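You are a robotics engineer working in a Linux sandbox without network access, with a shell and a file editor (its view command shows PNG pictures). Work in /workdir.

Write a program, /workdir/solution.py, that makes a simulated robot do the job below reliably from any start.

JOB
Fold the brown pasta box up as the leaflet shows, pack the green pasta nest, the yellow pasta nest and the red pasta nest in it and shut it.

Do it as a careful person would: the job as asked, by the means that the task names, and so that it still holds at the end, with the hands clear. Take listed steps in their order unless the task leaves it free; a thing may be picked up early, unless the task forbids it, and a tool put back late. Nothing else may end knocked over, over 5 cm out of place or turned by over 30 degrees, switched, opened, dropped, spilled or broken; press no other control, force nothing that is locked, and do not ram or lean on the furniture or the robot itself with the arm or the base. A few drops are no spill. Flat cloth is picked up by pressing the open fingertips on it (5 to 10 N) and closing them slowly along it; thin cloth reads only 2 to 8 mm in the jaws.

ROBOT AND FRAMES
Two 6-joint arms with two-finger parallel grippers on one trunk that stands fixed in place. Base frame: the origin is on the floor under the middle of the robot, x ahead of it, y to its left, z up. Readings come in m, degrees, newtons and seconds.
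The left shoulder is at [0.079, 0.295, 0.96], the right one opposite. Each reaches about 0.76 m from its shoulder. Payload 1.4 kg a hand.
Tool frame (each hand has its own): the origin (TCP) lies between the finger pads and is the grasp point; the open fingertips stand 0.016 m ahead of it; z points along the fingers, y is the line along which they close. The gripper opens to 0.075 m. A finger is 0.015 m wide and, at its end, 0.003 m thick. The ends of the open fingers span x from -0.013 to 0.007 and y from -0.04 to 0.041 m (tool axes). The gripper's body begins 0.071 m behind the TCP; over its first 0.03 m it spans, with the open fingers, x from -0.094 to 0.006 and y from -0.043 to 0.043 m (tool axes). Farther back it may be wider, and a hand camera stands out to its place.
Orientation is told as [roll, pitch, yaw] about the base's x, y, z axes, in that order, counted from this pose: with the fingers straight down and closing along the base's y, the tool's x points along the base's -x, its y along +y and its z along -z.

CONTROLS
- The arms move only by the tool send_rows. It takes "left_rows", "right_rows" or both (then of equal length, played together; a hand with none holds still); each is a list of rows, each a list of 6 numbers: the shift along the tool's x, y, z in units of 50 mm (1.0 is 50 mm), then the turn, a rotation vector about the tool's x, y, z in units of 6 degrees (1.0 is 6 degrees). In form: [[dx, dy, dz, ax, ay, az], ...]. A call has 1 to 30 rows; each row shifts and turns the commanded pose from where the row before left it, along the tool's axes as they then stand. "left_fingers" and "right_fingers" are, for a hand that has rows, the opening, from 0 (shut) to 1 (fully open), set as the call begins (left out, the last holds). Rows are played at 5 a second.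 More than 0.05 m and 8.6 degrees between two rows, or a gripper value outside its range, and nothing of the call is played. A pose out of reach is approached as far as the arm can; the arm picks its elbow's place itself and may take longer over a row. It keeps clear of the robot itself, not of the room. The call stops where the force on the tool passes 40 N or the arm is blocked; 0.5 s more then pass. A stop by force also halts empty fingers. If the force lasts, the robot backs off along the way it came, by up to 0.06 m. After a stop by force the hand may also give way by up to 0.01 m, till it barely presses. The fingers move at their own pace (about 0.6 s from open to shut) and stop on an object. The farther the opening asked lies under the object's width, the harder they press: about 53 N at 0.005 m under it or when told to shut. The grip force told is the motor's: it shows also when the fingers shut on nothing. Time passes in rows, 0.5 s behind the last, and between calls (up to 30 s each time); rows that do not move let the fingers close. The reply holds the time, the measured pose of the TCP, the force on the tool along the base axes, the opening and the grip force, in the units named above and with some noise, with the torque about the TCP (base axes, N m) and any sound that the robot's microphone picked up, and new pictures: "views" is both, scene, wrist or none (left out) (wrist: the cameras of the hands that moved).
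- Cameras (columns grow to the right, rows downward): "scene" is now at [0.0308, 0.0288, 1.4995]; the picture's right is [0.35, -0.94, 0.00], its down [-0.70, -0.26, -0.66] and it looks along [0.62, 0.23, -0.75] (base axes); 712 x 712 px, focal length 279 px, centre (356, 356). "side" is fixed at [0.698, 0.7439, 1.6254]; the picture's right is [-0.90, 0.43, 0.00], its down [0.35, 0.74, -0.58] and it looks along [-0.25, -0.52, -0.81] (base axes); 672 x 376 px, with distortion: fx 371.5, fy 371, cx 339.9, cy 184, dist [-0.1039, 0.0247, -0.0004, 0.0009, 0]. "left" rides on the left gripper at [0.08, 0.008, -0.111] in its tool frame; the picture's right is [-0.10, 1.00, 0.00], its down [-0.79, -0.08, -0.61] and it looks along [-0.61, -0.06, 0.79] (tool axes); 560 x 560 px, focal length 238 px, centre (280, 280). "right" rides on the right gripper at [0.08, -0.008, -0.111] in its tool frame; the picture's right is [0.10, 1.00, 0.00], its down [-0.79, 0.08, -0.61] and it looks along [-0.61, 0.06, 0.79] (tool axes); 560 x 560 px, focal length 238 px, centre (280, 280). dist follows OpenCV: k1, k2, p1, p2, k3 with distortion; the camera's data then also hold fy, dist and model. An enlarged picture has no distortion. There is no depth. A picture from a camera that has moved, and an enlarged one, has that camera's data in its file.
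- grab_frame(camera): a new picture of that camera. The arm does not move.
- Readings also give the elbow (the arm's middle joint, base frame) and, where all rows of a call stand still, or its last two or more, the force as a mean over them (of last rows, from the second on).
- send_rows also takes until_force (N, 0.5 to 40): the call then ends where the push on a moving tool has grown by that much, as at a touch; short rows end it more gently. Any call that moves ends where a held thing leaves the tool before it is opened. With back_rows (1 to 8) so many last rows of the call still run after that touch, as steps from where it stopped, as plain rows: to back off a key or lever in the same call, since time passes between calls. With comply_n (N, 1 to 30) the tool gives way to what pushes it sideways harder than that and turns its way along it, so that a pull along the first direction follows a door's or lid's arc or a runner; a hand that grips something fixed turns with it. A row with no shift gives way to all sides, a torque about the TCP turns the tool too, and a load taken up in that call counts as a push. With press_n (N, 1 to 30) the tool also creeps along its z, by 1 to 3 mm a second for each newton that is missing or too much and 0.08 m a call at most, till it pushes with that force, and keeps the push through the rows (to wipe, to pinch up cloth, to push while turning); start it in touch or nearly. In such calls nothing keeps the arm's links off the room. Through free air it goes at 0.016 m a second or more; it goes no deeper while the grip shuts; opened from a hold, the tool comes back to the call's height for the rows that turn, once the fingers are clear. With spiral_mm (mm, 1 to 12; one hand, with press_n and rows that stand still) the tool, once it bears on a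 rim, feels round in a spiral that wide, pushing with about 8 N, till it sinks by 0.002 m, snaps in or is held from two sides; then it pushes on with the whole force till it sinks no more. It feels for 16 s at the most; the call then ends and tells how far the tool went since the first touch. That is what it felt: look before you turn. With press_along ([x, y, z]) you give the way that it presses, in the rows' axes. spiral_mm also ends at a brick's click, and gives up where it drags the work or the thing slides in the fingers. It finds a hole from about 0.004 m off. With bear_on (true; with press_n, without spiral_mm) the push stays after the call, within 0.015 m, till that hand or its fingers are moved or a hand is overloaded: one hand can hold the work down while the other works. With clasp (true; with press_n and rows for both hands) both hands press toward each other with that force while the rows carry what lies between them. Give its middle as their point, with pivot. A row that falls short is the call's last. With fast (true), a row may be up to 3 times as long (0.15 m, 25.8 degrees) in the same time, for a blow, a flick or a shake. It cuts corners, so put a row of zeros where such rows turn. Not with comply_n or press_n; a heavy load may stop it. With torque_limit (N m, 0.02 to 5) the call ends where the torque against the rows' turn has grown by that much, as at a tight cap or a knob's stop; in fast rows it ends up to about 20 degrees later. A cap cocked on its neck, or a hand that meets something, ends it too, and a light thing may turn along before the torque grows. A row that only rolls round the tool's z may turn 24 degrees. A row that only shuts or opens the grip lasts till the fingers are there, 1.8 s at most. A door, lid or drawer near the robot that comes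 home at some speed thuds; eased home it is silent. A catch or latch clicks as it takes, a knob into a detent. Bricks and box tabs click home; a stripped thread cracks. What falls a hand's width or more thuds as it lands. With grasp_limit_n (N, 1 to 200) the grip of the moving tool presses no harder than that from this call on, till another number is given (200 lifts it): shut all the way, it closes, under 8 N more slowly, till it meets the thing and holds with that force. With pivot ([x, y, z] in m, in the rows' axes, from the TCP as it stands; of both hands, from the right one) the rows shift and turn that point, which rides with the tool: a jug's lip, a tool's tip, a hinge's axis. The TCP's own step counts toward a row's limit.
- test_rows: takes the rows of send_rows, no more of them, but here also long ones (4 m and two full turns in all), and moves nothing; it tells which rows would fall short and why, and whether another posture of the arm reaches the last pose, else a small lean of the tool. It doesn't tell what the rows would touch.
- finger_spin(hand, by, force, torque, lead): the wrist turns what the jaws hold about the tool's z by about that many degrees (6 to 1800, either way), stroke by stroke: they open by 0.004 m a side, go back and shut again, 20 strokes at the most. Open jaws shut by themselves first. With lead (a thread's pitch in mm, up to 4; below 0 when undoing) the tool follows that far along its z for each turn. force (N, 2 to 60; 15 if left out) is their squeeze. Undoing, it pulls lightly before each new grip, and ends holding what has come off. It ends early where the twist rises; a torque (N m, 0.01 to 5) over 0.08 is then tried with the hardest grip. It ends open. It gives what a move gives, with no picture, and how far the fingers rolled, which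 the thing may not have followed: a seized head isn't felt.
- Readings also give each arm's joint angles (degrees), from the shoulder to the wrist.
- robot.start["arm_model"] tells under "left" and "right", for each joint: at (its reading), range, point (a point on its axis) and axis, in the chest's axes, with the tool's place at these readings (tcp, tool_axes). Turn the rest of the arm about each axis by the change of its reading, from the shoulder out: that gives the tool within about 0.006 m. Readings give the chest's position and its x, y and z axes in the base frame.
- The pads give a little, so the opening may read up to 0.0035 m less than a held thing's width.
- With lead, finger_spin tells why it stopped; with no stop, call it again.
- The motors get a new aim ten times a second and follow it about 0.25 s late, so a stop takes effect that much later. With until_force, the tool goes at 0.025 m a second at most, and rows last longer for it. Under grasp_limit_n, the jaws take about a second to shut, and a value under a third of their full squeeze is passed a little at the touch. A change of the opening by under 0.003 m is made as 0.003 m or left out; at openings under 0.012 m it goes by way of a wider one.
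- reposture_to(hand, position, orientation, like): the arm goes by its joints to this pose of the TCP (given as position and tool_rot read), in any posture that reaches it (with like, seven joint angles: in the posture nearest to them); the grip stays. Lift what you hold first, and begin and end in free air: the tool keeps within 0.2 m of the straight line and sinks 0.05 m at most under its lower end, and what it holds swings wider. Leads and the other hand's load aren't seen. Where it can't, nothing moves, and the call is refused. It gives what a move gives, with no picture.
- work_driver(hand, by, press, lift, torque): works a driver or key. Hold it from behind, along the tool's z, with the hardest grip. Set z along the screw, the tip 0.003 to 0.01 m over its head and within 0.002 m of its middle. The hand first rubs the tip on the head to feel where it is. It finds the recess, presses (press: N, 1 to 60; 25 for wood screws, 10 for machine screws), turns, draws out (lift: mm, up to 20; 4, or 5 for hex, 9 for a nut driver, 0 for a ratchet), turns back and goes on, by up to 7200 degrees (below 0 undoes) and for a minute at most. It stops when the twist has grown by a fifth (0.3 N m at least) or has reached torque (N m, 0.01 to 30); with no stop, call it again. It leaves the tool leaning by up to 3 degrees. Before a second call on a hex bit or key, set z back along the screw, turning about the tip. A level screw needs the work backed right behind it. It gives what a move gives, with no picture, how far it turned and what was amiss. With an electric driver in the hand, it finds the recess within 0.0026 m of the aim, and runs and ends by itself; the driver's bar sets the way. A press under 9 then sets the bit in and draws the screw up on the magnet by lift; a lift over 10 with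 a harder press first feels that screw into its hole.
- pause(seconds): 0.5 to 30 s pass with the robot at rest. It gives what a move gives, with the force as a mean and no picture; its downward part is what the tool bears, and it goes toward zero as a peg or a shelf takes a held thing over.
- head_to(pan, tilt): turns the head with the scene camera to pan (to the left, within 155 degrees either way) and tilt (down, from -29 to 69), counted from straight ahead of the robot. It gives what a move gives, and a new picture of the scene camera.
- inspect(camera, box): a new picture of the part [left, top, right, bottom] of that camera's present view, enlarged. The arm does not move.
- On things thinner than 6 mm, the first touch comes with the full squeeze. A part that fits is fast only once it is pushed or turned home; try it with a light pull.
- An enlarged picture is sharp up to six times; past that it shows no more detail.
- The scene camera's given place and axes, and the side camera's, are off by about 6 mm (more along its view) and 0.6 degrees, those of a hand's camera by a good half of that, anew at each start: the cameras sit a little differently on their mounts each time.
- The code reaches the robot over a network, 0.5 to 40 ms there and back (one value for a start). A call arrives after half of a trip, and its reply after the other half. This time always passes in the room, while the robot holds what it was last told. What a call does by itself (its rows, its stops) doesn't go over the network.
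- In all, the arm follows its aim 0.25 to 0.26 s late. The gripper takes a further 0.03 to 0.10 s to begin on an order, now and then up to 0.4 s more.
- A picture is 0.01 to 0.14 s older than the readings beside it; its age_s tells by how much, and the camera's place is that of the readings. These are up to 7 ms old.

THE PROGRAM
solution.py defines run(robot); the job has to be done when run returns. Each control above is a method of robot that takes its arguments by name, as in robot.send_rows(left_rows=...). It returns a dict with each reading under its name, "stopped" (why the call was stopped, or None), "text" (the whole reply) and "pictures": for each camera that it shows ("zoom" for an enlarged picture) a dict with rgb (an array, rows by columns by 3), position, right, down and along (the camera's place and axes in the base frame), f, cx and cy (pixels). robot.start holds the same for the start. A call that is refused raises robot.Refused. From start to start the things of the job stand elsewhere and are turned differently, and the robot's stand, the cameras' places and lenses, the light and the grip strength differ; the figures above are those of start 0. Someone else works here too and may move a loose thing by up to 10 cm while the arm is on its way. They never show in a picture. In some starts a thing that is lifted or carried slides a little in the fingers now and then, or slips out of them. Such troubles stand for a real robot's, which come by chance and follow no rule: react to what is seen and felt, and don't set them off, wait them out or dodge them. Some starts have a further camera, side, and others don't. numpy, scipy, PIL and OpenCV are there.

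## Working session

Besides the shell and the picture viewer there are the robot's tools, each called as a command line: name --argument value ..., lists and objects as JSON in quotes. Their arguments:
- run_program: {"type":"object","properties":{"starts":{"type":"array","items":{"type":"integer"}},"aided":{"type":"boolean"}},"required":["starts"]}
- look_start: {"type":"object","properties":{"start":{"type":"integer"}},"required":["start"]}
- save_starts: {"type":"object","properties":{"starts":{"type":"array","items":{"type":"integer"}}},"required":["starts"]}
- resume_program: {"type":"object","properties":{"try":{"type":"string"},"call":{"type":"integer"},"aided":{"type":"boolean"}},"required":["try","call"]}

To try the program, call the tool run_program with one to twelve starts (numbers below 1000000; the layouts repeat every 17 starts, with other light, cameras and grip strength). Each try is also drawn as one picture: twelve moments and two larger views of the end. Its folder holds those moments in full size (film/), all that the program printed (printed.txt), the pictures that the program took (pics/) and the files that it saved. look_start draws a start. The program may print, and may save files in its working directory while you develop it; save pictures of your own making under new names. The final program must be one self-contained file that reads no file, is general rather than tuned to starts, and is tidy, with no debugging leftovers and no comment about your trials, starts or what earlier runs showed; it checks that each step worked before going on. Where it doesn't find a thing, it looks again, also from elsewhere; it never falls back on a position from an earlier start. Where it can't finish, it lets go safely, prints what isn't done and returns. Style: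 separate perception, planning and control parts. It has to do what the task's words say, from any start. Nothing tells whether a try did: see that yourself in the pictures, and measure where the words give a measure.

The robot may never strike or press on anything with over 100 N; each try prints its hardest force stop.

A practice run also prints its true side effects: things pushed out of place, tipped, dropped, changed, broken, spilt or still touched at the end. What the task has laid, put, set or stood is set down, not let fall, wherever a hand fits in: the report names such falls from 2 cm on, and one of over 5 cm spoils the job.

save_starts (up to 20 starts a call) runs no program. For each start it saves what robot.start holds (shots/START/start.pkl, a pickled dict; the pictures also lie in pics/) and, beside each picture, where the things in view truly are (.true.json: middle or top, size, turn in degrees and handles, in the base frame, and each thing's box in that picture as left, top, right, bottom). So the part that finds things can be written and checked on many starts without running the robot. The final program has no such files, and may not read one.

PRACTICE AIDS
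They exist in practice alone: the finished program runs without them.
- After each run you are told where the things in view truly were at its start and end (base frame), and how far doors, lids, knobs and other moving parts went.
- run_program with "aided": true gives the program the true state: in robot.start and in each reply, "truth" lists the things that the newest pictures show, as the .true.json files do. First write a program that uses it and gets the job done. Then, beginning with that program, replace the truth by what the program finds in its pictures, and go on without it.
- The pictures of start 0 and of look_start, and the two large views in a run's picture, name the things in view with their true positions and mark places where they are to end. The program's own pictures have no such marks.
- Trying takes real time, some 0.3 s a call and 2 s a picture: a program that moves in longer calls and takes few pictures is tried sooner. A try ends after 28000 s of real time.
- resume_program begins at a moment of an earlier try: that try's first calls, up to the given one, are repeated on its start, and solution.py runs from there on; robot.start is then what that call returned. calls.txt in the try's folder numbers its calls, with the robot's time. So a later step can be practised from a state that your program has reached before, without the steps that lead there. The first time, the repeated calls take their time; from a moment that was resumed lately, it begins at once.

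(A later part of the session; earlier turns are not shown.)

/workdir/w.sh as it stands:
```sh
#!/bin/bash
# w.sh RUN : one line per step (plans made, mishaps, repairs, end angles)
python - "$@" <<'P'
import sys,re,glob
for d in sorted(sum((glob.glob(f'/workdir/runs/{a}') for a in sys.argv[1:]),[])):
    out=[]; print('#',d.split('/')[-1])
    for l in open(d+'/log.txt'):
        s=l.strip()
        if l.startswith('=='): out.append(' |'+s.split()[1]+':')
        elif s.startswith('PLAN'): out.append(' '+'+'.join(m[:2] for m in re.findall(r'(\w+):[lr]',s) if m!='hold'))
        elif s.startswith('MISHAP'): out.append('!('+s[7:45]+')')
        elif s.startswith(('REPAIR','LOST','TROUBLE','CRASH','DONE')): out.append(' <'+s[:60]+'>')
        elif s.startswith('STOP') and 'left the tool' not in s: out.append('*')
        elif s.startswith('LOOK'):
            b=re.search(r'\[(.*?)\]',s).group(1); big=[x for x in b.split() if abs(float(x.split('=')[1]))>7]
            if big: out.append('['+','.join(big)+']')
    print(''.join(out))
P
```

run_program --starts '[31,38,34,33,1,5,8,26]' --aided true

```text
start 31: the program ran to its end; ended at 1492 s after 694 calls; force stops 1, the hardest at 45 N; side effects: none; picture: runs/073_start31/film.png
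truly, at the start (base frame, m): brown pasta box middle [0.286, 0.175, 0.751], turned 45.0 degrees; green pasta nest middle [0.429, -0.101, 0.771], turned -59.0 degrees; brown pasta box inside top [0.285, 0.176, 0.753], turned 45.0 degrees; yellow pasta nest middle [0.506, -0.055, 0.771], turned -9.0 degrees; red pasta nest middle [0.583, -0.009, 0.771], turned 41.0 degrees; brown pasta box left front ear middle [0.277, 0.021, 0.751], turned to -0.0 degrees (shut 90.0, open 0.0); brown pasta box back wall middle [0.215, 0.246, 0.751], turned to -0.0 degrees (shut 90.0, open 0.0); brown pasta box front wall middle [0.357, 0.104, 0.751], turned to -0.0 degrees (shut 90.0, open 0.0); brown pasta box left side middle [0.204, 0.093, 0.751], turned to 0.0 degrees (shut 90.0, open 0.0); brown pasta box right side middle [0.368, 0.257, 0.751], turned to 0.0 degrees (shut 90.0, open 0.0); brown pasta box wall top middle [0.377, 0.084, 0.751], turned to -0.0 degrees (shut 90.0, open 0.0); pasta board middle [0.506, -0.055, 0.754], turned -59.0 degrees; brown pasta box inner wall middle [0.396, 0.065, 0.751], turned to 0.0 degrees (shut 90.0, open 0.0); brown pasta box left back ear middle [0.134, 0.164, 0.751], turned to 0.0 degrees (shut 90.0, open 0.0); brown pasta box right back ear middle [0.297, 0.327, 0.751], turned to 0.0 degrees (shut 90.0, open 0.0); brown pasta box right front ear middle [0.44, 0.184, 0.751], turned to -0.0 degrees (shut 90.0, open 0.0)
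truly, at the end (base frame, m): brown pasta box middle [0.457, 0.138, 0.751], turned 20.0 degrees; green pasta nest middle [0.51, 0.141, 0.765], turned -89.0 degrees; brown pasta box inside top [0.456, 0.14, 0.753], turned 20.0 degrees; yellow pasta nest middle [0.448, 0.176, 0.765], turned -20.0 degrees; red pasta nest middle [0.419, 0.103, 0.765], turned 11.0 degrees; box leaflet middle [0.381, 0.572, 0.883], turned -40.0 degrees; brown pasta box back wall middle [0.43, 0.211, 0.776], turned to 87.6 degrees (shut 90.0, open 0.0); brown pasta box left back ear middle [0.371, 0.185, 0.776], turned to 89.9 degrees (shut 90.0, open 0.0); brown pasta box right back ear middle [0.492, 0.229, 0.776], turned to 89.7 degrees (shut 90.0, open 0.0); brown pasta box lid middle [0.454, 0.145, 0.796], turned to 95.0 degrees (shut 90.0, open 0.0); brown pasta box left lid wing middle [0.373, 0.113, 0.778], turned to 87.8 degrees (shut 90.0, open 0.0); brown pasta box left side middle [0.371, 0.107, 0.776], turned to 89.7 degrees (shut 90.0, open 0.0); brown pasta box right lid wing middle [0.537, 0.173, 0.778], turned to 87.8 degrees (shut 90.0, open 0.0); brown pasta box right side middle [0.543, 0.17, 0.776], turned to 89.7 degrees (shut 90.0, open 0.0); brown pasta box wall top middle [0.482, 0.069, 0.8], turned to 82.0 degrees (shut 90.0, open 0.0)
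truly, parts that move: brown pasta box left front ear turns from 90 (shut) to 0 (open) degrees: -0 at the start, -3.6 to 138.4 on the way, 89.6 at the end; brown pasta box back wall turns from 90 (shut) to 0 (open) degrees: -0 at the start, -0.5 to 90.6 on the way, 87.6 at the end; brown pasta box front wall turns from 90 (shut) to 0 (open) degrees: -0 at the start, -0 to 94.4 on the way, 89.5 at the end; brown pasta box left side turns from 90 (shut) to 0 (open) degrees: 0 at the start, 0 to 136.3 on the way, 89.7 at the end; brown pasta box right side turns from 90 (shut) to 0 (open) degrees: 0 at the start, 0 to 137.4 on the way, 89.7 at the end; brown pasta box wall top turns from 90 (shut) to 0 (open) degrees: -0 at the start, -0 to 100 on the way, 82 at the end; brown pasta box inner wall turns from 90 (shut) to 0 (open) degrees: 0 at the start, -1.7 to 110 on the way, 97.1 at the end; brown pasta box left back ear turns from 90 (shut) to 0 (open) degrees: 0 at the start, -3.6 to 156.9 on the way, 89.9 at the end

start 38: the program ran to its end; ended at 1258 s after 574 calls; force stops 0; side effects: none; picture: runs/073_start38/film.png
truly, at the start (base frame, m): brown pasta box middle [0.476, 0.171, 0.751], turned 0.0 degrees; green pasta nest middle [0.359, -0.146, 0.771], turned -85.0 degrees; brown pasta box inside top [0.476, 0.173, 0.753], turned 0.0 degrees; yellow pasta nest middle [0.448, -0.137, 0.771], turned -35.0 degrees; red pasta nest middle [0.538, -0.129, 0.771], turned 15.0 degrees; brown pasta box left side middle [0.36, 0.171, 0.751], turned to 0.0 degrees (shut 90.0, open 0.0); brown pasta box left back ear middle [0.361, 0.272, 0.751], turned to 0.0 degrees (shut 90.0, open 0.0); brown pasta box left front ear middle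 [0.36, 0.069, 0.751], turned to -0.0 degrees (shut 90.0, open 0.0); pasta board middle [0.448, -0.137, 0.754], turned -85.0 degrees; brown pasta box back wall middle [0.476, 0.272, 0.751], turned to -0.0 degrees (shut 90.0, open 0.0); brown pasta box front wall middle [0.476, 0.071, 0.751], turned to -0.0 degrees (shut 90.0, open 0.0); brown pasta box wall top middle [0.476, 0.043, 0.751], turned to -0.0 degrees (shut 90.0, open 0.0); brown pasta box inner wall middle [0.476, 0.016, 0.751], turned to 0.0 degrees (shut 90.0, open 0.0); brown pasta box left lid wing middle [0.371, 0.371, 0.751], turned to 0.0 degrees (shut 90.0, open 0.0); brown pasta box lid middle [0.476, 0.368, 0.751], turned to 0.0 degrees (shut 90.0, open 0.0); brown pasta box right side middle [0.592, 0.171, 0.751], turned to 0.0 degrees (shut 90.0, open 0.0)
truly, at the end (base frame, m): brown pasta box middle [0.501, 0.097, 0.751], turned 42.0 degrees; green pasta nest middle [0.543, 0.117, 0.765], turned -80.0 degrees; brown pasta box inside top [0.499, 0.098, 0.753], turned 42.0 degrees; yellow pasta nest middle [0.475, 0.051, 0.765], turned -50.0 degrees; red pasta nest middle [0.474, 0.125, 0.765], turned 1.0 degrees; brown pasta box right back ear middle [0.499, 0.195, 0.776], turned to 89.7 degrees (shut 90.0, open 0.0); brown pasta box back wall middle [0.449, 0.155, 0.776], turned to 87.6 degrees (shut 90.0, open 0.0); brown pasta box left back ear middle [0.404, 0.108, 0.776], turned to 90.2 degrees (shut 90.0, open 0.0); pasta board middle [0.448, -0.137, 0.754], turned -85.0 degrees; brown pasta box lid middle [0.496, 0.102, 0.796], turned to 95.0 degrees (shut 90.0, open 0.0); brown pasta box right lid wing middle [0.562, 0.159, 0.778], turned to 90.6 degrees (shut 90.0, open 0.0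); brown pasta box right side middle [0.569, 0.158, 0.776], turned to 89.7 degrees (shut 90.0, open 0.0); brown pasta box left lid wing middle [0.433, 0.043, 0.778], turned to 91.7 degrees (shut 90.0, open 0.0)
truly, parts that move: brown pasta box left side turns from 90 (shut) to 0 (open) degrees: 0 at the start, 0 to 135.5 on the way, 89.1 at the end; brown pasta box left back ear turns from 90 (shut) to 0 (open) degrees: 0 at the start, -2.3 to 164.6 on the way, 90.2 at the end; brown pasta box left front ear turns from 90 (shut) to 0 (open) degrees: -0 at the start, -2.3 to 134.4 on the way, 89.6 at the end; brown pasta box back wall turns from 90 (shut) to 0 (open) degrees: -0 at the start, -0.1 to 90.6 on the way, 87.6 at the end; brown pasta box front wall turns from 90 (shut) to 0 (open) degrees: -0 at the start, -0 to 93.6 on the way, 89.5 at the end; brown pasta box wall top turns from 90 (shut) to 0 (open) degrees: -0 at the start, -0 to 98.5 on the way, 80.1 at the end; brown pasta box inner wall turns from 90 (shut) to 0 (open) degrees: 0 at the start, -0.4 to 108.8 on the way, 98.9 at the end; brown pasta box left lid wing turns from 90 (shut) to 0 (open) degrees: 0 at the start, 0 to 160.6 on the way, 91.7 at the end

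start 34: the program ran to its end; ended at 1330 s after 617 calls; force stops 0; side effects: none; picture: runs/073_start34/film.png
truly, at the start (base frame, m): brown pasta box middle [0.428, 0.175, 0.751], turned 45.0 degrees; green pasta nest middle [0.567, -0.109, 0.771], turned -49.0 degrees; brown pasta box inside top [0.426, 0.176, 0.753], turned 45.0 degrees; yellow pasta nest middle [0.636, -0.05, 0.771], turned 1.0 degrees; red pasta nest middle [0.704, 0.008, 0.771], turned 51.0 degrees; brown pasta box back wall middle [0.356, 0.246, 0.751], turned to -0.0 degrees (shut 90.0, open 0.0); brown pasta box left back ear middle [0.275, 0.164, 0.751], turned to 0.0 degrees (shut 90.0, open 0.0); brown pasta box lid middle [0.289, 0.314, 0.751], turned to 0.0 degrees (shut 90.0, open 0.0); brown pasta box left side middle [0.346, 0.093, 0.751], turned to 0.0 degrees (shut 90.0, open 0.0); brown pasta box left lid wing middle [0.212, 0.241, 0.751], turned to 0.0 degrees (shut 90.0, open 0.0); brown pasta box right back ear middle [0.438, 0.327, 0.751], turned to 0.0 degrees (shut 90.0, open 0.0); brown pasta box right lid wing middle [0.361, 0.39, 0.751], turned to 0.0 degrees (shut 90.0, open 0.0); brown pasta box right side middle [0.509, 0.257, 0.751], turned to 0.0 degrees (shut 90.0, open 0.0); brown pasta box lid flap middle [0.224, 0.378, 0.751], turned to 0.0 degrees (shut 90.0, open 0.0); brown pasta box front wall middle [0.499, 0.104, 0.751], turned to -0.0 degrees (shut 90.0, open 0.0); brown pasta box left front ear middle [0.418, 0.021, 0.751], turned to -0.0 degrees (shut 90.0, open 0.0)
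truly, at the end (base frame, m): brown pasta box middle [0.476, 0.113, 0.751], turned 38.0 degrees; green pasta nest middle [0.449, 0.07, 0.765], turned -73.0 degrees; brown pasta box inside top [0.475, 0.115, 0.753], turned 38.0 degrees; yellow pasta nest middle [0.455, 0.145, 0.765], turned -3.0 degrees; red pasta nest middle [0.523, 0.128, 0.765], turned 31.0 degrees; box leaflet middle [0.534, 0.576, 0.883], turned -62.0 degrees; brown pasta box back wall middle [0.429, 0.174, 0.776], turned to 88.6 degrees (shut 90.0, open 0.0); brown pasta box right back ear middle [0.483, 0.21, 0.776], turned to 92.0 degrees (shut 90.0, open 0.0); brown pasta box left back ear middle [0.38, 0.132, 0.776], turned to 89.5 degrees (shut 90.0, open 0.0); brown pasta box lid middle [0.473, 0.118, 0.796], turned to 94.1 degrees (shut 90.0, open 0.0); brown pasta box right lid wing middle [0.543, 0.17, 0.778], turned to 87.8 degrees (shut 90.0, open 0.0); brown pasta box right side middle [0.549, 0.169, 0.776], turned to 89.7 degrees (shut 90.0, open 0.0); brown pasta box left lid wing middle [0.405, 0.063, 0.778], turned to 91.1 degrees (shut 90.0, open 0.0); brown pasta box left side middle [0.404, 0.057, 0.776], turned to 89.6 degrees (shut 90.0, open 0.0)
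truly, parts that move: brown pasta box back wall turns from 90 (shut) to 0 (open) degrees: -0 at the start, -0.2 to 90.6 on the way, 88.6 at the end; brown pasta box left back ear turns from 90 (shut) to 0 (open) degrees: 0 at the start, -2.2 to 161 on the way, 89.5 at the end; brown pasta box lid turns from 90 (shut) to 0 (open) degrees: 0 at the start, 0 to 94.5 on the way, 94.1 at the end; brown pasta box left side turns from 90 (shut) to 0 (open) degrees: 0 at the start, 0 to 135.5 on the way, 89.6 at the end; brown pasta box left lid wing turns from 90 (shut) to 0 (open) degrees: 0 at the start, 0 to 159.7 on the way, 91.1 at the end; brown pasta box right back ear turns from 90 (shut) to 0 (open) degrees: 0 at the start, -4.3 to 160.1 on the way, 92 at the end; brown pasta box right lid wing turns from 90 (shut) to 0 (open) degrees: 0 at the start, 0 to 154.3 on the way, 87.8 at the end; brown pasta box right side turns from 90 (shut) to 0 (open) degrees: 0 at the start, 0 to 136.6 on the way, 89.7 at the end

start 33: the program ran to its end; ended at 1177 s after 551 calls; force stops 0; side effects: none; picture: runs/073_start33/film.png
truly, at the start (base frame, m): brown pasta box middle [0.428, 0.175, 0.751], turned 45.0 degrees; green pasta nest middle [0.597, -0.133, 0.771], turned -42.0 degrees; brown pasta box inside top [0.426, 0.176, 0.753], turned 45.0 degrees; yellow pasta nest middle [0.657, -0.066, 0.771], turned 8.0 degrees; red pasta nest middle [0.717, 0.001, 0.771], turned 58.0 degrees; brown pasta box left back ear middle [0.275, 0.164, 0.751], turned to 0.0 degrees (shut 90.0, open 0.0); brown pasta box left side middle [0.346, 0.093, 0.751], turned to 0.0 degrees (shut 90.0, open 0.0); brown pasta box back wall middle [0.356,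 0.246, 0.751], turned to -0.0 degrees (shut 90.0, open 0.0); brown pasta box left lid wing middle [0.212, 0.241, 0.751], turned to 0.0 degrees (shut 90.0, open 0.0); brown pasta box left front ear middle [0.418, 0.021, 0.751], turned to -0.0 degrees (shut 90.0, open 0.0); brown pasta box lid middle [0.289, 0.314, 0.751], turned to 0.0 degrees (shut 90.0, open 0.0); brown pasta box front wall middle [0.499, 0.104, 0.751], turned to -0.0 degrees (shut 90.0, open 0.0); brown pasta box wall top middle [0.518, 0.084, 0.751], turned to -0.0 degrees (shut 90.0, open 0.0); brown pasta box right back ear middle [0.438, 0.328, 0.751], turned to 0.0 degrees (shut 90.0, open 0.0); brown pasta box right side middle [0.509, 0.257, 0.751], turned to 0.0 degrees (shut 90.0, open 0.0); brown pasta box inner wall middle [0.537, 0.065, 0.751], turned to 0.0 degrees (shut 90.0, open 0.0)
truly, at the end (base frame, m): brown pasta box middle [0.456, 0.106, 0.751], turned 39.0 degrees; green pasta nest middle [0.433, 0.061, 0.765], turned -52.0 degrees; brown pasta box inside top [0.454, 0.107, 0.753], turned 39.0 degrees; yellow pasta nest middle [0.435, 0.134, 0.765], turned -7.0 degrees; red pasta nest middle [0.504, 0.12, 0.765], turned 41.0 degrees; box leaflet middle [0.523, 0.543, 0.883], turned -41.0 degrees; brown pasta box right back ear middle [0.46, 0.204, 0.776], turned to 90.0 degrees (shut 90.0, open 0.0); brown pasta box back wall middle [0.407, 0.166, 0.776], turned to 87.6 degrees (shut 90.0, open 0.0); brown pasta box left back ear middle [0.359, 0.122, 0.776], turned to 89.9 degrees (shut 90.0, open 0.0); brown pasta box lid middle [0.451, 0.111, 0.796], turned to 95.0 degrees (shut 90.0, open 0.0); brown pasta box right lid wing middle [0.519, 0.164, 0.778], turned to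 93.6 degrees (shut 90.0, open 0.0); brown pasta box right side middle [0.527, 0.164, 0.776], turned to 89.7 degrees (shut 90.0, open 0.0); brown pasta box left lid wing middle [0.385, 0.055, 0.778], turned to 89.7 degrees (shut 90.0, open 0.0); brown pasta box left side middle [0.384, 0.048, 0.776], turned to 89.7 degrees (shut 90.0, open 0.0)
truly, parts that move: brown pasta box left back ear turns from 90 (shut) to 0 (open) degrees: 0 at the start, -0.4 to 156.5 on the way, 89.9 at the end; brown pasta box left side turns from 90 (shut) to 0 (open) degrees: 0 at the start, 0 to 134.4 on the way, 89.7 at the end; brown pasta box back wall turns from 90 (shut) to 0 (open) degrees: -0 at the start, -0.1 to 90.5 on the way, 87.6 at the end; brown pasta box left lid wing turns from 90 (shut) to 0 (open) degrees: 0 at the start, 0 to 156.2 on the way, 89.7 at the end; brown pasta box left front ear turns from 90 (shut) to 0 (open) degrees: -0 at the start, -0.4 to 138.2 on the way, 89.6 at the end; brown pasta box lid turns from 90 (shut) to 0 (open) degrees: 0 at the start, 0 to 95.1 on the way, 95 at the end; brown pasta box front wall turns from 90 (shut) to 0 (open) degrees: -0 at the start, -0 to 93.8 on the way, 89.5 at the end; brown pasta box wall top turns from 90 (shut) to 0 (open) degrees: -0 at the start, -0 to 98.7 on the way, 80.9 at the end

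start 1: the program ran to its end; ended at 1239 s after 596 calls; force stops 0; side effects: none; picture: runs/073_start1/film.png
truly, at the start (base frame, m): brown pasta box middle [0.357, 0.104, 0.751], turned 45.0 degrees; green pasta nest middle [0.549, -0.174, 0.771], turned -36.0 degrees; brown pasta box inside top [0.356, 0.106, 0.753], turned 45.0 degrees; yellow pasta nest middle [0.602, -0.101, 0.771], turned 14.0 degrees; red pasta nest middle [0.655, -0.029, 0.771], turned 64.0 degrees; brown pasta box back wall middle [0.286, 0.176, 0.751], turned to -0.0 degrees (shut 90.0, open 0.0); brown pasta box left front ear middle [0.348, -0.05, 0.751], turned to -0.0 degrees (shut 90.0, open 0.0); brown pasta box left side middle [0.275, 0.022, 0.751], turned to 0.0 degrees (shut 90.0, open 0.0); brown pasta box left back ear middle [0.204, 0.093, 0.751], turned to 0.0 degrees (shut 90.0, open 0.0); brown pasta box right side middle [0.439, 0.186, 0.751], turned to 0.0 degrees (shut 90.0, open 0.0); brown pasta box right back ear middle [0.368, 0.257, 0.751], turned to 0.0 degrees (shut 90.0, open 0.0); brown pasta box lid middle [0.218, 0.243, 0.751], turned to 0.0 degrees (shut 90.0, open 0.0); brown pasta box front wall middle [0.428, 0.033, 0.751], turned to -0.0 degrees (shut 90.0, open 0.0); brown pasta box wall top middle [0.447, 0.014, 0.751], turned to -0.0 degrees (shut 90.0, open 0.0); brown pasta box left lid wing middle [0.141, 0.171, 0.751], turned to 0.0 degrees (shut 90.0, open 0.0); brown pasta box inner wall middle [0.467, -0.005, 0.751], turned to 0.0 degrees (shut 90.0, open 0.0)
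truly, at the end (base frame, m): brown pasta box middle [0.454, 0.084, 0.751], turned 33.0 degrees; green pasta nest middle [0.424, 0.043, 0.765], turned -64.0 degrees; brown pasta box inside top [0.453, 0.086, 0.753], turned 33.0 degrees; yellow pasta nest middle [0.506, 0.094, 0.765], turned 5.0 degrees; red pasta nest middle [0.435, 0.115, 0.765], turned 36.0 degrees; box leaflet middle [0.475, 0.461, 0.883], turned -48.0 degrees; brown pasta box right back ear middle [0.469, 0.181, 0.776], turned to 90.6 degrees (shut 90.0, open 0.0); brown pasta box back wall middle [0.412, 0.149, 0.776], turned to 87.7 degrees (shut 90.0, open 0.0); brown pasta box left back ear middle [0.36, 0.11, 0.776], turned to 90.2 degrees (shut 90.0, open 0.0); brown pasta box lid middle [0.451, 0.09, 0.796], turned to 95.0 degrees (shut 90.0, open 0.0); brown pasta box right lid wing middle [0.525, 0.136, 0.778], turned to 89.7 degrees (shut 90.0, open 0.0); brown pasta box right side middle [0.531, 0.134, 0.776], turned to 89.7 degrees (shut 90.0, open 0.0); brown pasta box left lid wing middle [0.38, 0.042, 0.778], turned to 94.5 degrees (shut 90.0, open 0.0); brown pasta box left side middle [0.378, 0.034, 0.776], turned to 89.7 degrees (shut 90.0, open 0.0)
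truly, parts that move: brown pasta box back wall turns from 90 (shut) to 0 (open) degrees: -0 at the start, -0.1 to 90.7 on the way, 87.7 at the end; brown pasta box left front ear turns from 90 (shut) to 0 (open) degrees: -0 at the start, -3.5 to 138.4 on the way, 89.6 at the end; brown pasta box left side turns from 90 (shut) to 0 (open) degrees: 0 at the start, 0 to 136.2 on the way, 89.7 at the end; brown pasta box left back ear turns from 90 (shut) to 0 (open) degrees: 0 at the start, -3.5 to 162.2 on the way, 90.2 at the end; brown pasta box right side turns from 90 (shut) to 0 (open) degrees: 0 at the start, 0 to 134.8 on the way, 89.7 at the end; brown pasta box right back ear turns from 90 (shut) to 0 (open) degrees: 0 at the start, -1.2 to 167.7 on the way, 90.6 at the end; brown pasta box lid turns from 90 (shut) to 0 (open) degrees: 0 at the start, 0 to 95 on the way, 95 at the end; brown pasta box front wall turns from 90 (shut) to 0 (open) degrees: -0 at the start, -0.5 to 94.2 on the way, 89.5 at the end

start 5: the program ran to its end; ended at 1105 s after 535 calls; force stops 0; side effects: none; picture: runs/073_start5/film.png
truly, at the start (base frame, m): brown pasta box middle [0.357, 0.104, 0.751], turned 45.0 degrees; green pasta nest middle [0.534, -0.176, 0.771], turned -39.0 degrees; brown pasta box inside top [0.356, 0.106, 0.753], turned 45.0 degrees; yellow pasta nest middle [0.591, -0.106, 0.771], turned 11.0 degrees; red pasta nest middle [0.648, -0.037, 0.771], turned 61.0 degrees; brown pasta box back wall middle [0.286, 0.176, 0.751], turned to -0.0 degrees (shut 90.0, open 0.0); brown pasta box right back ear middle [0.368, 0.257, 0.751], turned to 0.0 degrees (shut 90.0, open 0.0); brown pasta box right side middle [0.439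, 0.186, 0.751], turned to 0.0 degrees (shut 90.0, open 0.0); brown pasta box lid middle [0.218, 0.243, 0.751], turned to 0.0 degrees (shut 90.0, open 0.0); brown pasta box right lid wing middle [0.29, 0.32, 0.751], turned to 0.0 degrees (shut 90.0, open 0.0); brown pasta box left back ear middle [0.204, 0.093, 0.751], turned to 0.0 degrees (shut 90.0, open 0.0); brown pasta box front wall middle [0.428, 0.033, 0.751], turned to -0.0 degrees (shut 90.0, open 0.0); brown pasta box right front ear middle [0.511, 0.114, 0.751], turned to -0.0 degrees (shut 90.0, open 0.0); brown pasta box left side middle [0.275, 0.022, 0.751], turned to 0.0 degrees (shut 90.0, open 0.0); brown pasta box wall top middle [0.447, 0.014, 0.751], turned to -0.0 degrees (shut 90.0, open 0.0); brown pasta box left lid wing middle [0.141, 0.171, 0.751], turned to 0.0 degrees (shut 90.0, open 0.0)
truly, at the end (base frame, m): brown pasta box middle [0.467, 0.069, 0.751], turned 36.0 degrees; green pasta nest middle [0.516, 0.076, 0.765], turned -53.0 degrees; brown pasta box inside top [0.466, 0.071, 0.753], turned 36.0 degrees; yellow pasta nest middle [0.441, 0.026, 0.765], turned -4.0 degrees; red pasta nest middle [0.449, 0.098, 0.765], turned 49.0 degrees; box leaflet middle [0.49, 0.467, 0.883], turned -45.0 degrees; brown pasta box right back ear middle [0.478, 0.166, 0.776], turned to 90.2 degrees (shut 90.0, open 0.0); brown pasta box back wall middle [0.422, 0.132, 0.776], turned to 87.6 degrees (shut 90.0, open 0.0); brown pasta box left back ear middle [0.372, 0.092, 0.775], turned to 89.4 degrees (shut 90.0, open 0.0); brown pasta box lid middle [0.463, 0.075, 0.796], turned to 95.1 degrees (shut 90.0, open 0.0); brown pasta box right lid wing middle [0.535, 0.124, 0.778], turned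 to 91.0 degrees (shut 90.0, open 0.0); brown pasta box right side middle [0.542, 0.122, 0.776], turned to 89.7 degrees (shut 90.0, open 0.0)
truly, parts that move: brown pasta box back wall turns from 90 (shut) to 0 (open) degrees: -0 at the start, -0.1 to 90.6 on the way, 87.6 at the end; brown pasta box right back ear turns from 90 (shut) to 0 (open) degrees: 0 at the start, -5.9 to 157.9 on the way, 90.2 at the end; brown pasta box right side turns from 90 (shut) to 0 (open) degrees: 0 at the start, 0 to 137.4 on the way, 89.7 at the end; brown pasta box lid turns from 90 (shut) to 0 (open) degrees: 0 at the start, 0 to 95.1 on the way, 95.1 at the end; brown pasta box right lid wing turns from 90 (shut) to 0 (open) degrees: 0 at the start, 0 to 159.7 on the way, 91 at the end; brown pasta box left back ear turns from 90 (shut) to 0 (open) degrees: 0 at the start, -3.7 to 158.5 on the way, 89.4 at the end; brown pasta box front wall turns from 90 (shut) to 0 (open) degrees: -0 at the start, -0 to 93.3 on the way, 89.5 at the end; brown pasta box right front ear turns from 90 (shut) to 0 (open) degrees: -0 at the start, -5.9 to 138.4 on the way, 89.6 at the end

start 8: the program ran to its end; ended at 1083 s after 516 calls; force stops 0; side effects: none; picture: runs/073_start8/film.png
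truly, at the start (base frame, m): brown pasta box middle [0.428, 0.034, 0.751], turned 45.0 degrees; green pasta nest middle [0.547, -0.277, 0.771], turned -42.0 degrees; brown pasta box inside top [0.426, 0.035, 0.753], turned 45.0 degrees; yellow pasta nest middle [0.607, -0.21, 0.771], turned 8.0 degrees; red pasta nest middle [0.668, -0.144, 0.771], turned 58.0 degrees; brown pasta box back wall middle [0.356, 0.105, 0.751], turned to -0.0 degrees (shut 90.0, open 0.0); brown pasta box lid middle [0.289, 0.172, 0.751], turned to 0.0 degrees (shut 90.0, open 0.0); brown pasta box left back ear middle [0.275, 0.023, 0.751], turned to 0.0 degrees (shut 90.0, open 0.0); brown pasta box left lid wing middle [0.212, 0.1, 0.751], turned to 0.0 degrees (shut 90.0, open 0.0); brown pasta box right back ear middle [0.438, 0.186, 0.751], turned to 0.0 degrees (shut 90.0, open 0.0); brown pasta box right lid wing middle [0.361, 0.249, 0.751], turned to 0.0 degrees (shut 90.0, open 0.0); brown pasta box left side middle [0.346, -0.048, 0.751], turned to 0.0 degrees (shut 90.0, open 0.0); brown pasta box lid flap middle [0.224, 0.237, 0.751], turned to 0.0 degrees (shut 90.0, open 0.0); brown pasta box left front ear middle [0.418, -0.121, 0.751], turned to -0.0 degrees (shut 90.0, open 0.0); brown pasta box right side middle [0.509, 0.115, 0.751], turned to 0.0 degrees (shut 90.0, open 0.0); brown pasta box front wall middle [0.499, -0.038, 0.751], turned to -0.0 degrees (shut 90.0, open 0.0)
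truly, at the end (base frame, m): brown pasta box middle [0.395, 0.039, 0.751], turned 4.0 degrees; green pasta nest middle [0.442, 0.021, 0.765], turned -18.0 degrees; brown pasta box inside top [0.395, 0.04, 0.753], turned 4.0 degrees; yellow pasta nest middle [0.392, 0.071, 0.765], turned 14.0 degrees; red pasta nest middle [0.353, 0.013, 0.765], turned 41.0 degrees; box leaflet middle [0.588, 0.386, 0.883], turned -58.0 degrees; brown pasta box back wall middle [0.389, 0.116, 0.776], turned to 87.6 degrees (shut 90.0, open 0.0); brown pasta box left back ear middle [0.325, 0.107, 0.776], turned to 89.8 degrees (shut 90.0, open 0.0); brown pasta box right back ear middle [0.454, 0.116, 0.776], turned to 90.3 degrees (shut 90.0, open 0.0); brown pasta box wall top middle [0.401, -0.035, 0.8], turned to 81.0 degrees (shut 90.0, open 0.0); brown pasta box lid middle [0.395, 0.045, 0.796], turned to 95.0 degrees (shut 90.0, open 0.0); brown pasta box left front ear middle [0.339, -0.04, 0.776], turned to 89.6 degrees (shut 90.0, open 0.0); pasta board middle [0.607, -0.21, 0.754], turned -42.0 degrees; brown pasta box front wall middle [0.401, -0.038, 0.776], turned to 89.5 degrees (shut 90.0, open 0.0); brown pasta box left lid wing middle [0.308, 0.037, 0.778], turned to 90.4 degrees (shut 90.0, open 0.0); brown pasta box inner wall middle [0.401, -0.031, 0.777], turned to 98.0 degrees (shut 90.0, open 0.0)
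truly, parts that move: brown pasta box back wall turns from 90 (shut) to 0 (open) degrees: -0 at the start, -0.1 to 90.6 on the way, 87.6 at the end; brown pasta box lid turns from 90 (shut) to 0 (open) degrees: 0 at the start, -0.1 to 95 on the way, 95 at the end; brown pasta box left back ear turns from 90 (shut) to 0 (open) degrees: 0 at the start, -0.5 to 156.5 on the way, 89.8 at the end; brown pasta box left lid wing turns from 90 (shut) to 0 (open) degrees: 0 at the start, 0 to 158.6 on the way, 90.4 at the end; brown pasta box right back ear turns from 90 (shut) to 0 (open) degrees: 0 at the start, -3.8 to 158.5 on the way, 90.3 at the end; brown pasta box right lid wing turns from 90 (shut) to 0 (open) degrees: 0 at the start, 0 to 161.4 on the way, 92.2 at the end; brown pasta box left side turns from 90 (shut) to 0 (open) degrees: 0 at the start, 0 to 134.4 on the way, 88.8 at the end; brown pasta box lid flap turns from 90 (shut) to 0 (open) degrees: 0 at the start, 0 to 104.4 on the way, 84.7 at the end

start 26: the program ran to its end; ended at 1220 s after 588 calls; force stops 1, the hardest at 41 N; side effects: none; picture: runs/073_start26/film.png
truly, at the start (base frame, m): brown pasta box middle [0.392, 0.069, 0.751], turned 45.0 degrees; green pasta nest middle [0.655, -0.325, 0.771], turned 47.0 degrees; brown pasta box inside top [0.391, 0.07, 0.753], turned 45.0 degrees; yellow pasta nest middle [0.589, -0.264, 0.771], turned 97.0 degrees; red pasta nest middle [0.523, -0.202, 0.771], turned 147.0 degrees; brown pasta box left back ear middle [0.24, 0.058, 0.751], turned to 0.0 degrees (shut 90.0, open 0.0); brown pasta box left side middle [0.31, -0.013, 0.751], turned to 0.0 degrees (shut 90.0, open 0.0); brown pasta box back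 wall middle [0.321, 0.14, 0.751], turned to -0.0 degrees (shut 90.0, open 0.0); brown pasta box left lid wing middle [0.177, 0.135, 0.751], turned to 0.0 degrees (shut 90.0, open 0.0); brown pasta box lid middle [0.253, 0.208, 0.751], turned to 0.0 degrees (shut 90.0, open 0.0); brown pasta box left front ear middle [0.383, -0.085, 0.751], turned to -0.0 degrees (shut 90.0, open 0.0); brown pasta box front wall middle [0.464, -0.002, 0.751], turned to -0.0 degrees (shut 90.0, open 0.0); brown pasta box right back ear middle [0.403, 0.221, 0.751], turned to 0.0 degrees (shut 90.0, open 0.0); brown pasta box wall top middle [0.483, -0.022, 0.751], turned to -0.0 degrees (shut 90.0, open 0.0); brown pasta box lid flap middle [0.189, 0.272, 0.751], turned to 0.0 degrees (shut 90.0, open 0.0); brown pasta box right side middle [0.474, 0.151, 0.751], turned to 0.0 degrees (shut 90.0, open 0.0)
truly, at the end (base frame, m): brown pasta box middle [0.473, 0.057, 0.751], turned 45.0 degrees; green pasta nest middle [0.514, 0.076, 0.765], turned 46.0 degrees; brown pasta box inside top [0.472, 0.058, 0.753], turned 45.0 degrees; yellow pasta nest middle [0.45, 0.008, 0.765], turned 96.0 degrees; red pasta nest middle [0.442, 0.083, 0.765], turned 146.0 degrees; box leaflet middle [0.505, 0.453, 0.883], turned -38.0 degrees; brown pasta box right back ear middle [0.466, 0.154, 0.776], turned to 89.6 degrees (shut 90.0, open 0.0); brown pasta box back wall middle [0.418, 0.111, 0.776], turned to 88.2 degrees (shut 90.0, open 0.0); pasta board middle [0.589, -0.264, 0.754], turned 47.0 degrees; brown pasta box left back ear middle [0.375, 0.063, 0.776], turned to 89.5 degrees (shut 90.0, open 0.0); brown pasta box lid middle [0.468, 0.061, 0.796], turned to 94.5 degrees (shut 90.0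, open 0.0); brown pasta box right lid wing middle [0.531, 0.121, 0.778], turned to 89.9 degrees (shut 90.0, open 0.0)
truly, parts that move: brown pasta box left back ear turns from 90 (shut) to 0 (open) degrees: 0 at the start, -1.2 to 163.1 on the way, 89.5 at the end; brown pasta box left side turns from 90 (shut) to 0 (open) degrees: 0 at the start, 0 to 134.9 on the way, 89.2 at the end; brown pasta box back wall turns from 90 (shut) to 0 (open) degrees: -0 at the start, -0.3 to 90.7 on the way, 88.2 at the end; brown pasta box left lid wing turns from 90 (shut) to 0 (open) degrees: 0 at the start, 0 to 156.3 on the way, 88.7 at the end; brown pasta box lid turns from 90 (shut) to 0 (open) degrees: 0 at the start, 0 to 94.5 on the way, 94.5 at the end; brown pasta box left front ear turns from 90 (shut) to 0 (open) degrees: -0 at the start, -1.2 to 136.6 on the way, 89.6 at the end; brown pasta box front wall turns from 90 (shut) to 0 (open) degrees: -0 at the start, -2.3 to 93.6 on the way, 89.5 at the end; brown pasta box right back ear turns from 90 (shut) to 0 (open) degrees: 0 at the start, -3.1 to 161.1 on the way, 89.6 at the end
```

```bash
cd /workdir; ./w.sh '073*'; cp -r src /tmp/src_073; cp -r src dev/src_073; for s in 31 26; do grep -B8 -A4 'STOP.*force' runs/073_start$s/log.txt | cut -c1-170; done
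```

```text
# 073_start1
 |0: |1: nu+pu+se |2: nu+pu+se |3: pu+se |4: pu+se |5: lu pu+se |6: pu se se |7: lu lu nu+pu lu ho lu ro sq |8: lu nu lu pu la |9: lu nu+pu+se |10: lu nu+pu+se |11: pu |12: se |13: ca |14: ca |15: ca |16: lu sh <DONE t=1238 cpu=196 mem=446>
# 073_start26
 |0: |1: nu+pu+se |2: nu+pu+se |3: pu+se |4: lu pu+se |5: lu pu+se se |6: pu+se se |7: lu nu+pu ho lu lu ro |8: lu nu lu pu la |9: lu nu+pu+se |10: nu+pu+se |11: pu |12: se |13: ca |14: ca |15: ca |16: sh*!(stopped in row 4 (left hand): the forc) sh[B=12,D=-12] <DONE t=1218 cpu=200 mem=446>
# 073_start31
 |0: |1: sl sl sl nu+pu+se |2: nu+pu+se |3: pu+se |4: pu+se |5: lu pu+se |6: pu lu se se |7: lu lu nu+pu lu ho lu ro |8: lu nu lu lu pu la |9: lu nu+pu+se |10: nu+pu+se |11: pu |12: lu se |13: ca |14: ca |15: ca |16: lu sh!(the wings are caught on the ears) lu sh*!(stopped in row 5 (left hand): the forc)[P=-11] sh!(the wings are caught on the ears)[P=9] sh <DONE t=1491 cpu=311 mem=447>
# 073_start33
 |0: |1: nu+pu+se |2: nu+pu+se |3: pu+se |4: lu pu+se |5: lu pu+se |6: pu+se |7: lu nu pu ho lu lu ro |8: lu nu pu la |9: lu nu+pu+se |10: nu+pu+se |11: pu |12: se |13: ca |14: ca |15: sl lu ca |16: lu sh <DONE t=1175 cpu=186 mem=438>
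# 073_start34
 |0: |1: nu+pu+se |2: nu+pu+se |3: pu+se |4: lu pu+se pu+se |5: lu pu+se |6: pu+se |7: lu nu pu ho lu lu ro |8: lu nu pu la |9: lu nu+pu+se |10: nu+pu+se |11: pu |12: lu se |13: ca |14: ca |15: sl sl sl sl sl lu ca |16: lu sh <DONE t=1328 cpu=230 mem=443>
# 073_start38
 |0: |1: nu+pu+se |2: nu nu lu lu pu+se |3: pu+se |4: lu lu pu+se |5: pu+se |6: pu+se |7: nu+pu lu ho lu lu ro |8: nu pu la |9: lu lu nu+pu+se |10: nu+pu+se |11: pu |12: lu se |13: ca |14: ca |15: ca |16: lu sh <DONE t=1256 cpu=212 mem=453>
# 073_start5
 |0: |1: nu+pu+se |2: nu+pu+se |3: pu+se |4: pu+se |5: lu pu+se |6: pu+se se |7: lu nu+pu ho lu lu ro |8: nu lu pu la |9: lu nu+pu+se |10: nu+pu+se |11: pu |12: se |13: ca |14: ca!(the fingers have missed the nest) ca |15: ca |16: lu sh <DONE t=1103 cpu=182 mem=445>
# 073_start8
 |0: |1: nu+pu+se |2: nu+pu+se se |3: pu+se |4: lu pu+se |5: lu pu+se |6: pu+se |7: nu+pu ho lu lu ro |8: nu pu la |9: lu nu+pu+se!(a pose is out of reach) se |10: nu+pu+se |11: pu |12: se |13: ca |14: ca |15: ca |16: sh <DONE t=1081 cpu=141 mem=437>
     . 633 r -10,-68,58 F0,9,-2 R11 | l -4,23,78 F5,-13,-13 R14 g75 || B=87 D=67 P=99
     . 634 r -9,-72,52 F0,11,-2 R12 | l -4,22,75 F4,-12,-12 R19 g75 || B=86 D=71 P=95 @461,133,21
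     . 635 r -9,-72,52 F-1,10,-1 R14 | l -4,22,75 F4,-11,-12 R17 g75 || D=72
     . 636 r -9,-71,52 F-2,11,-1 R11 | l -3,18,68 F-0,-5,-10 R10 g75 || lb=89 rb=89 D=80 P=92 lw=91
     . 637 r -9,-71,52 F-3,11,0 R10 | l -4,17,66 F6,-16,-28 R30 g75 || F=89 @461,134,21
     . 638 r -9,-70,52 F-2,10,-1 R16 | l -4,16,67 F-1,-6,-4 R5 g75 || F=90 @456,141,21
     . 639 r -9,-69,53 F-2,10,-1 R13 | l -4,16,67 F-0,-6,-4 R5 g75 || @455,141,21
     . 640 r -9,-70,52 F-2,10,-1 R13 | l -3,15,68 F8,-20,-23 R31 g75 || F=89 @456,141,21
   STOP 641 stopped in row 5 (left hand): the force on the tool passed its limit at 45 N (the readings
     . 641 r -9,-68,53 F0,0,0 R4 | l -5,15,66 F0,0,0 R8 g75 || @461,138,20
  MISHAP stopped in row 5 (left hand): the force on the tool passed its limit at 45 N (the readings are from after the stop); the commanded pose is now the measured one
  withdraw
     . 642 l -27,26,102 F-7,13,15 R4 g75 || D=81 @460,140,20
     . 539 r -5,-70,53 F3,12,-4 R13 | l 2,17,67 F-2,-13,-25 R32 g75 || F=89 P=88
     . 540 r -5,-70,54 F3,12,-4 R12 | l 0,17,69 F0,-6,-4 R6 g75 || F=90 P=87 @496,32,44
     . 541 r -5,-70,54 F3,12,-5 R13 | l 1,18,69 F-0,-6,-4 R7 g75 || 
     . 542 r -4,-70,54 F3,12,-6 R11 | l 2,17,70 F-2,-14,-18 R25 g75 || F=89
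     . 543 r -4,-71,53 F3,12,-7 R14 | l 1,17,67 F-3,-16,-28 R37 g75 || T=82 I=97
     . 544 r -4,-70,54 F3,13,-7 R17 | l 1,18,69 F-0,-6,-5 R3 g75 || T=83 I=96
     . 545 r -5,-71,54 F4,13,-8 R17 | l 0,18,69 F-0,-7,-5 R5 g75 || @496,33,44
     . 546 r -5,-71,54 F3,13,-7 R14 | l 1,17,69 F-2,-14,-18 R27 g75 || rw=90
   STOP 547 stopped in row 4 (left hand): the force on the tool passed its limit at 41 N (the readings
     . 547 r -6,-73,53 F0,0,0 R3 | l -1,18,66 F0,0,0 R10 g75 || D=79 P=77 @496,31,45
  MISHAP stopped in row 4 (left hand): the force on the tool passed its limit at 41 N (the readings are from after the stop); the commanded pose is now the measured one
  withdraw
     . 548 l -1,27,107 F2,7,10 R5 g75 || P=74 @491,37,45
```

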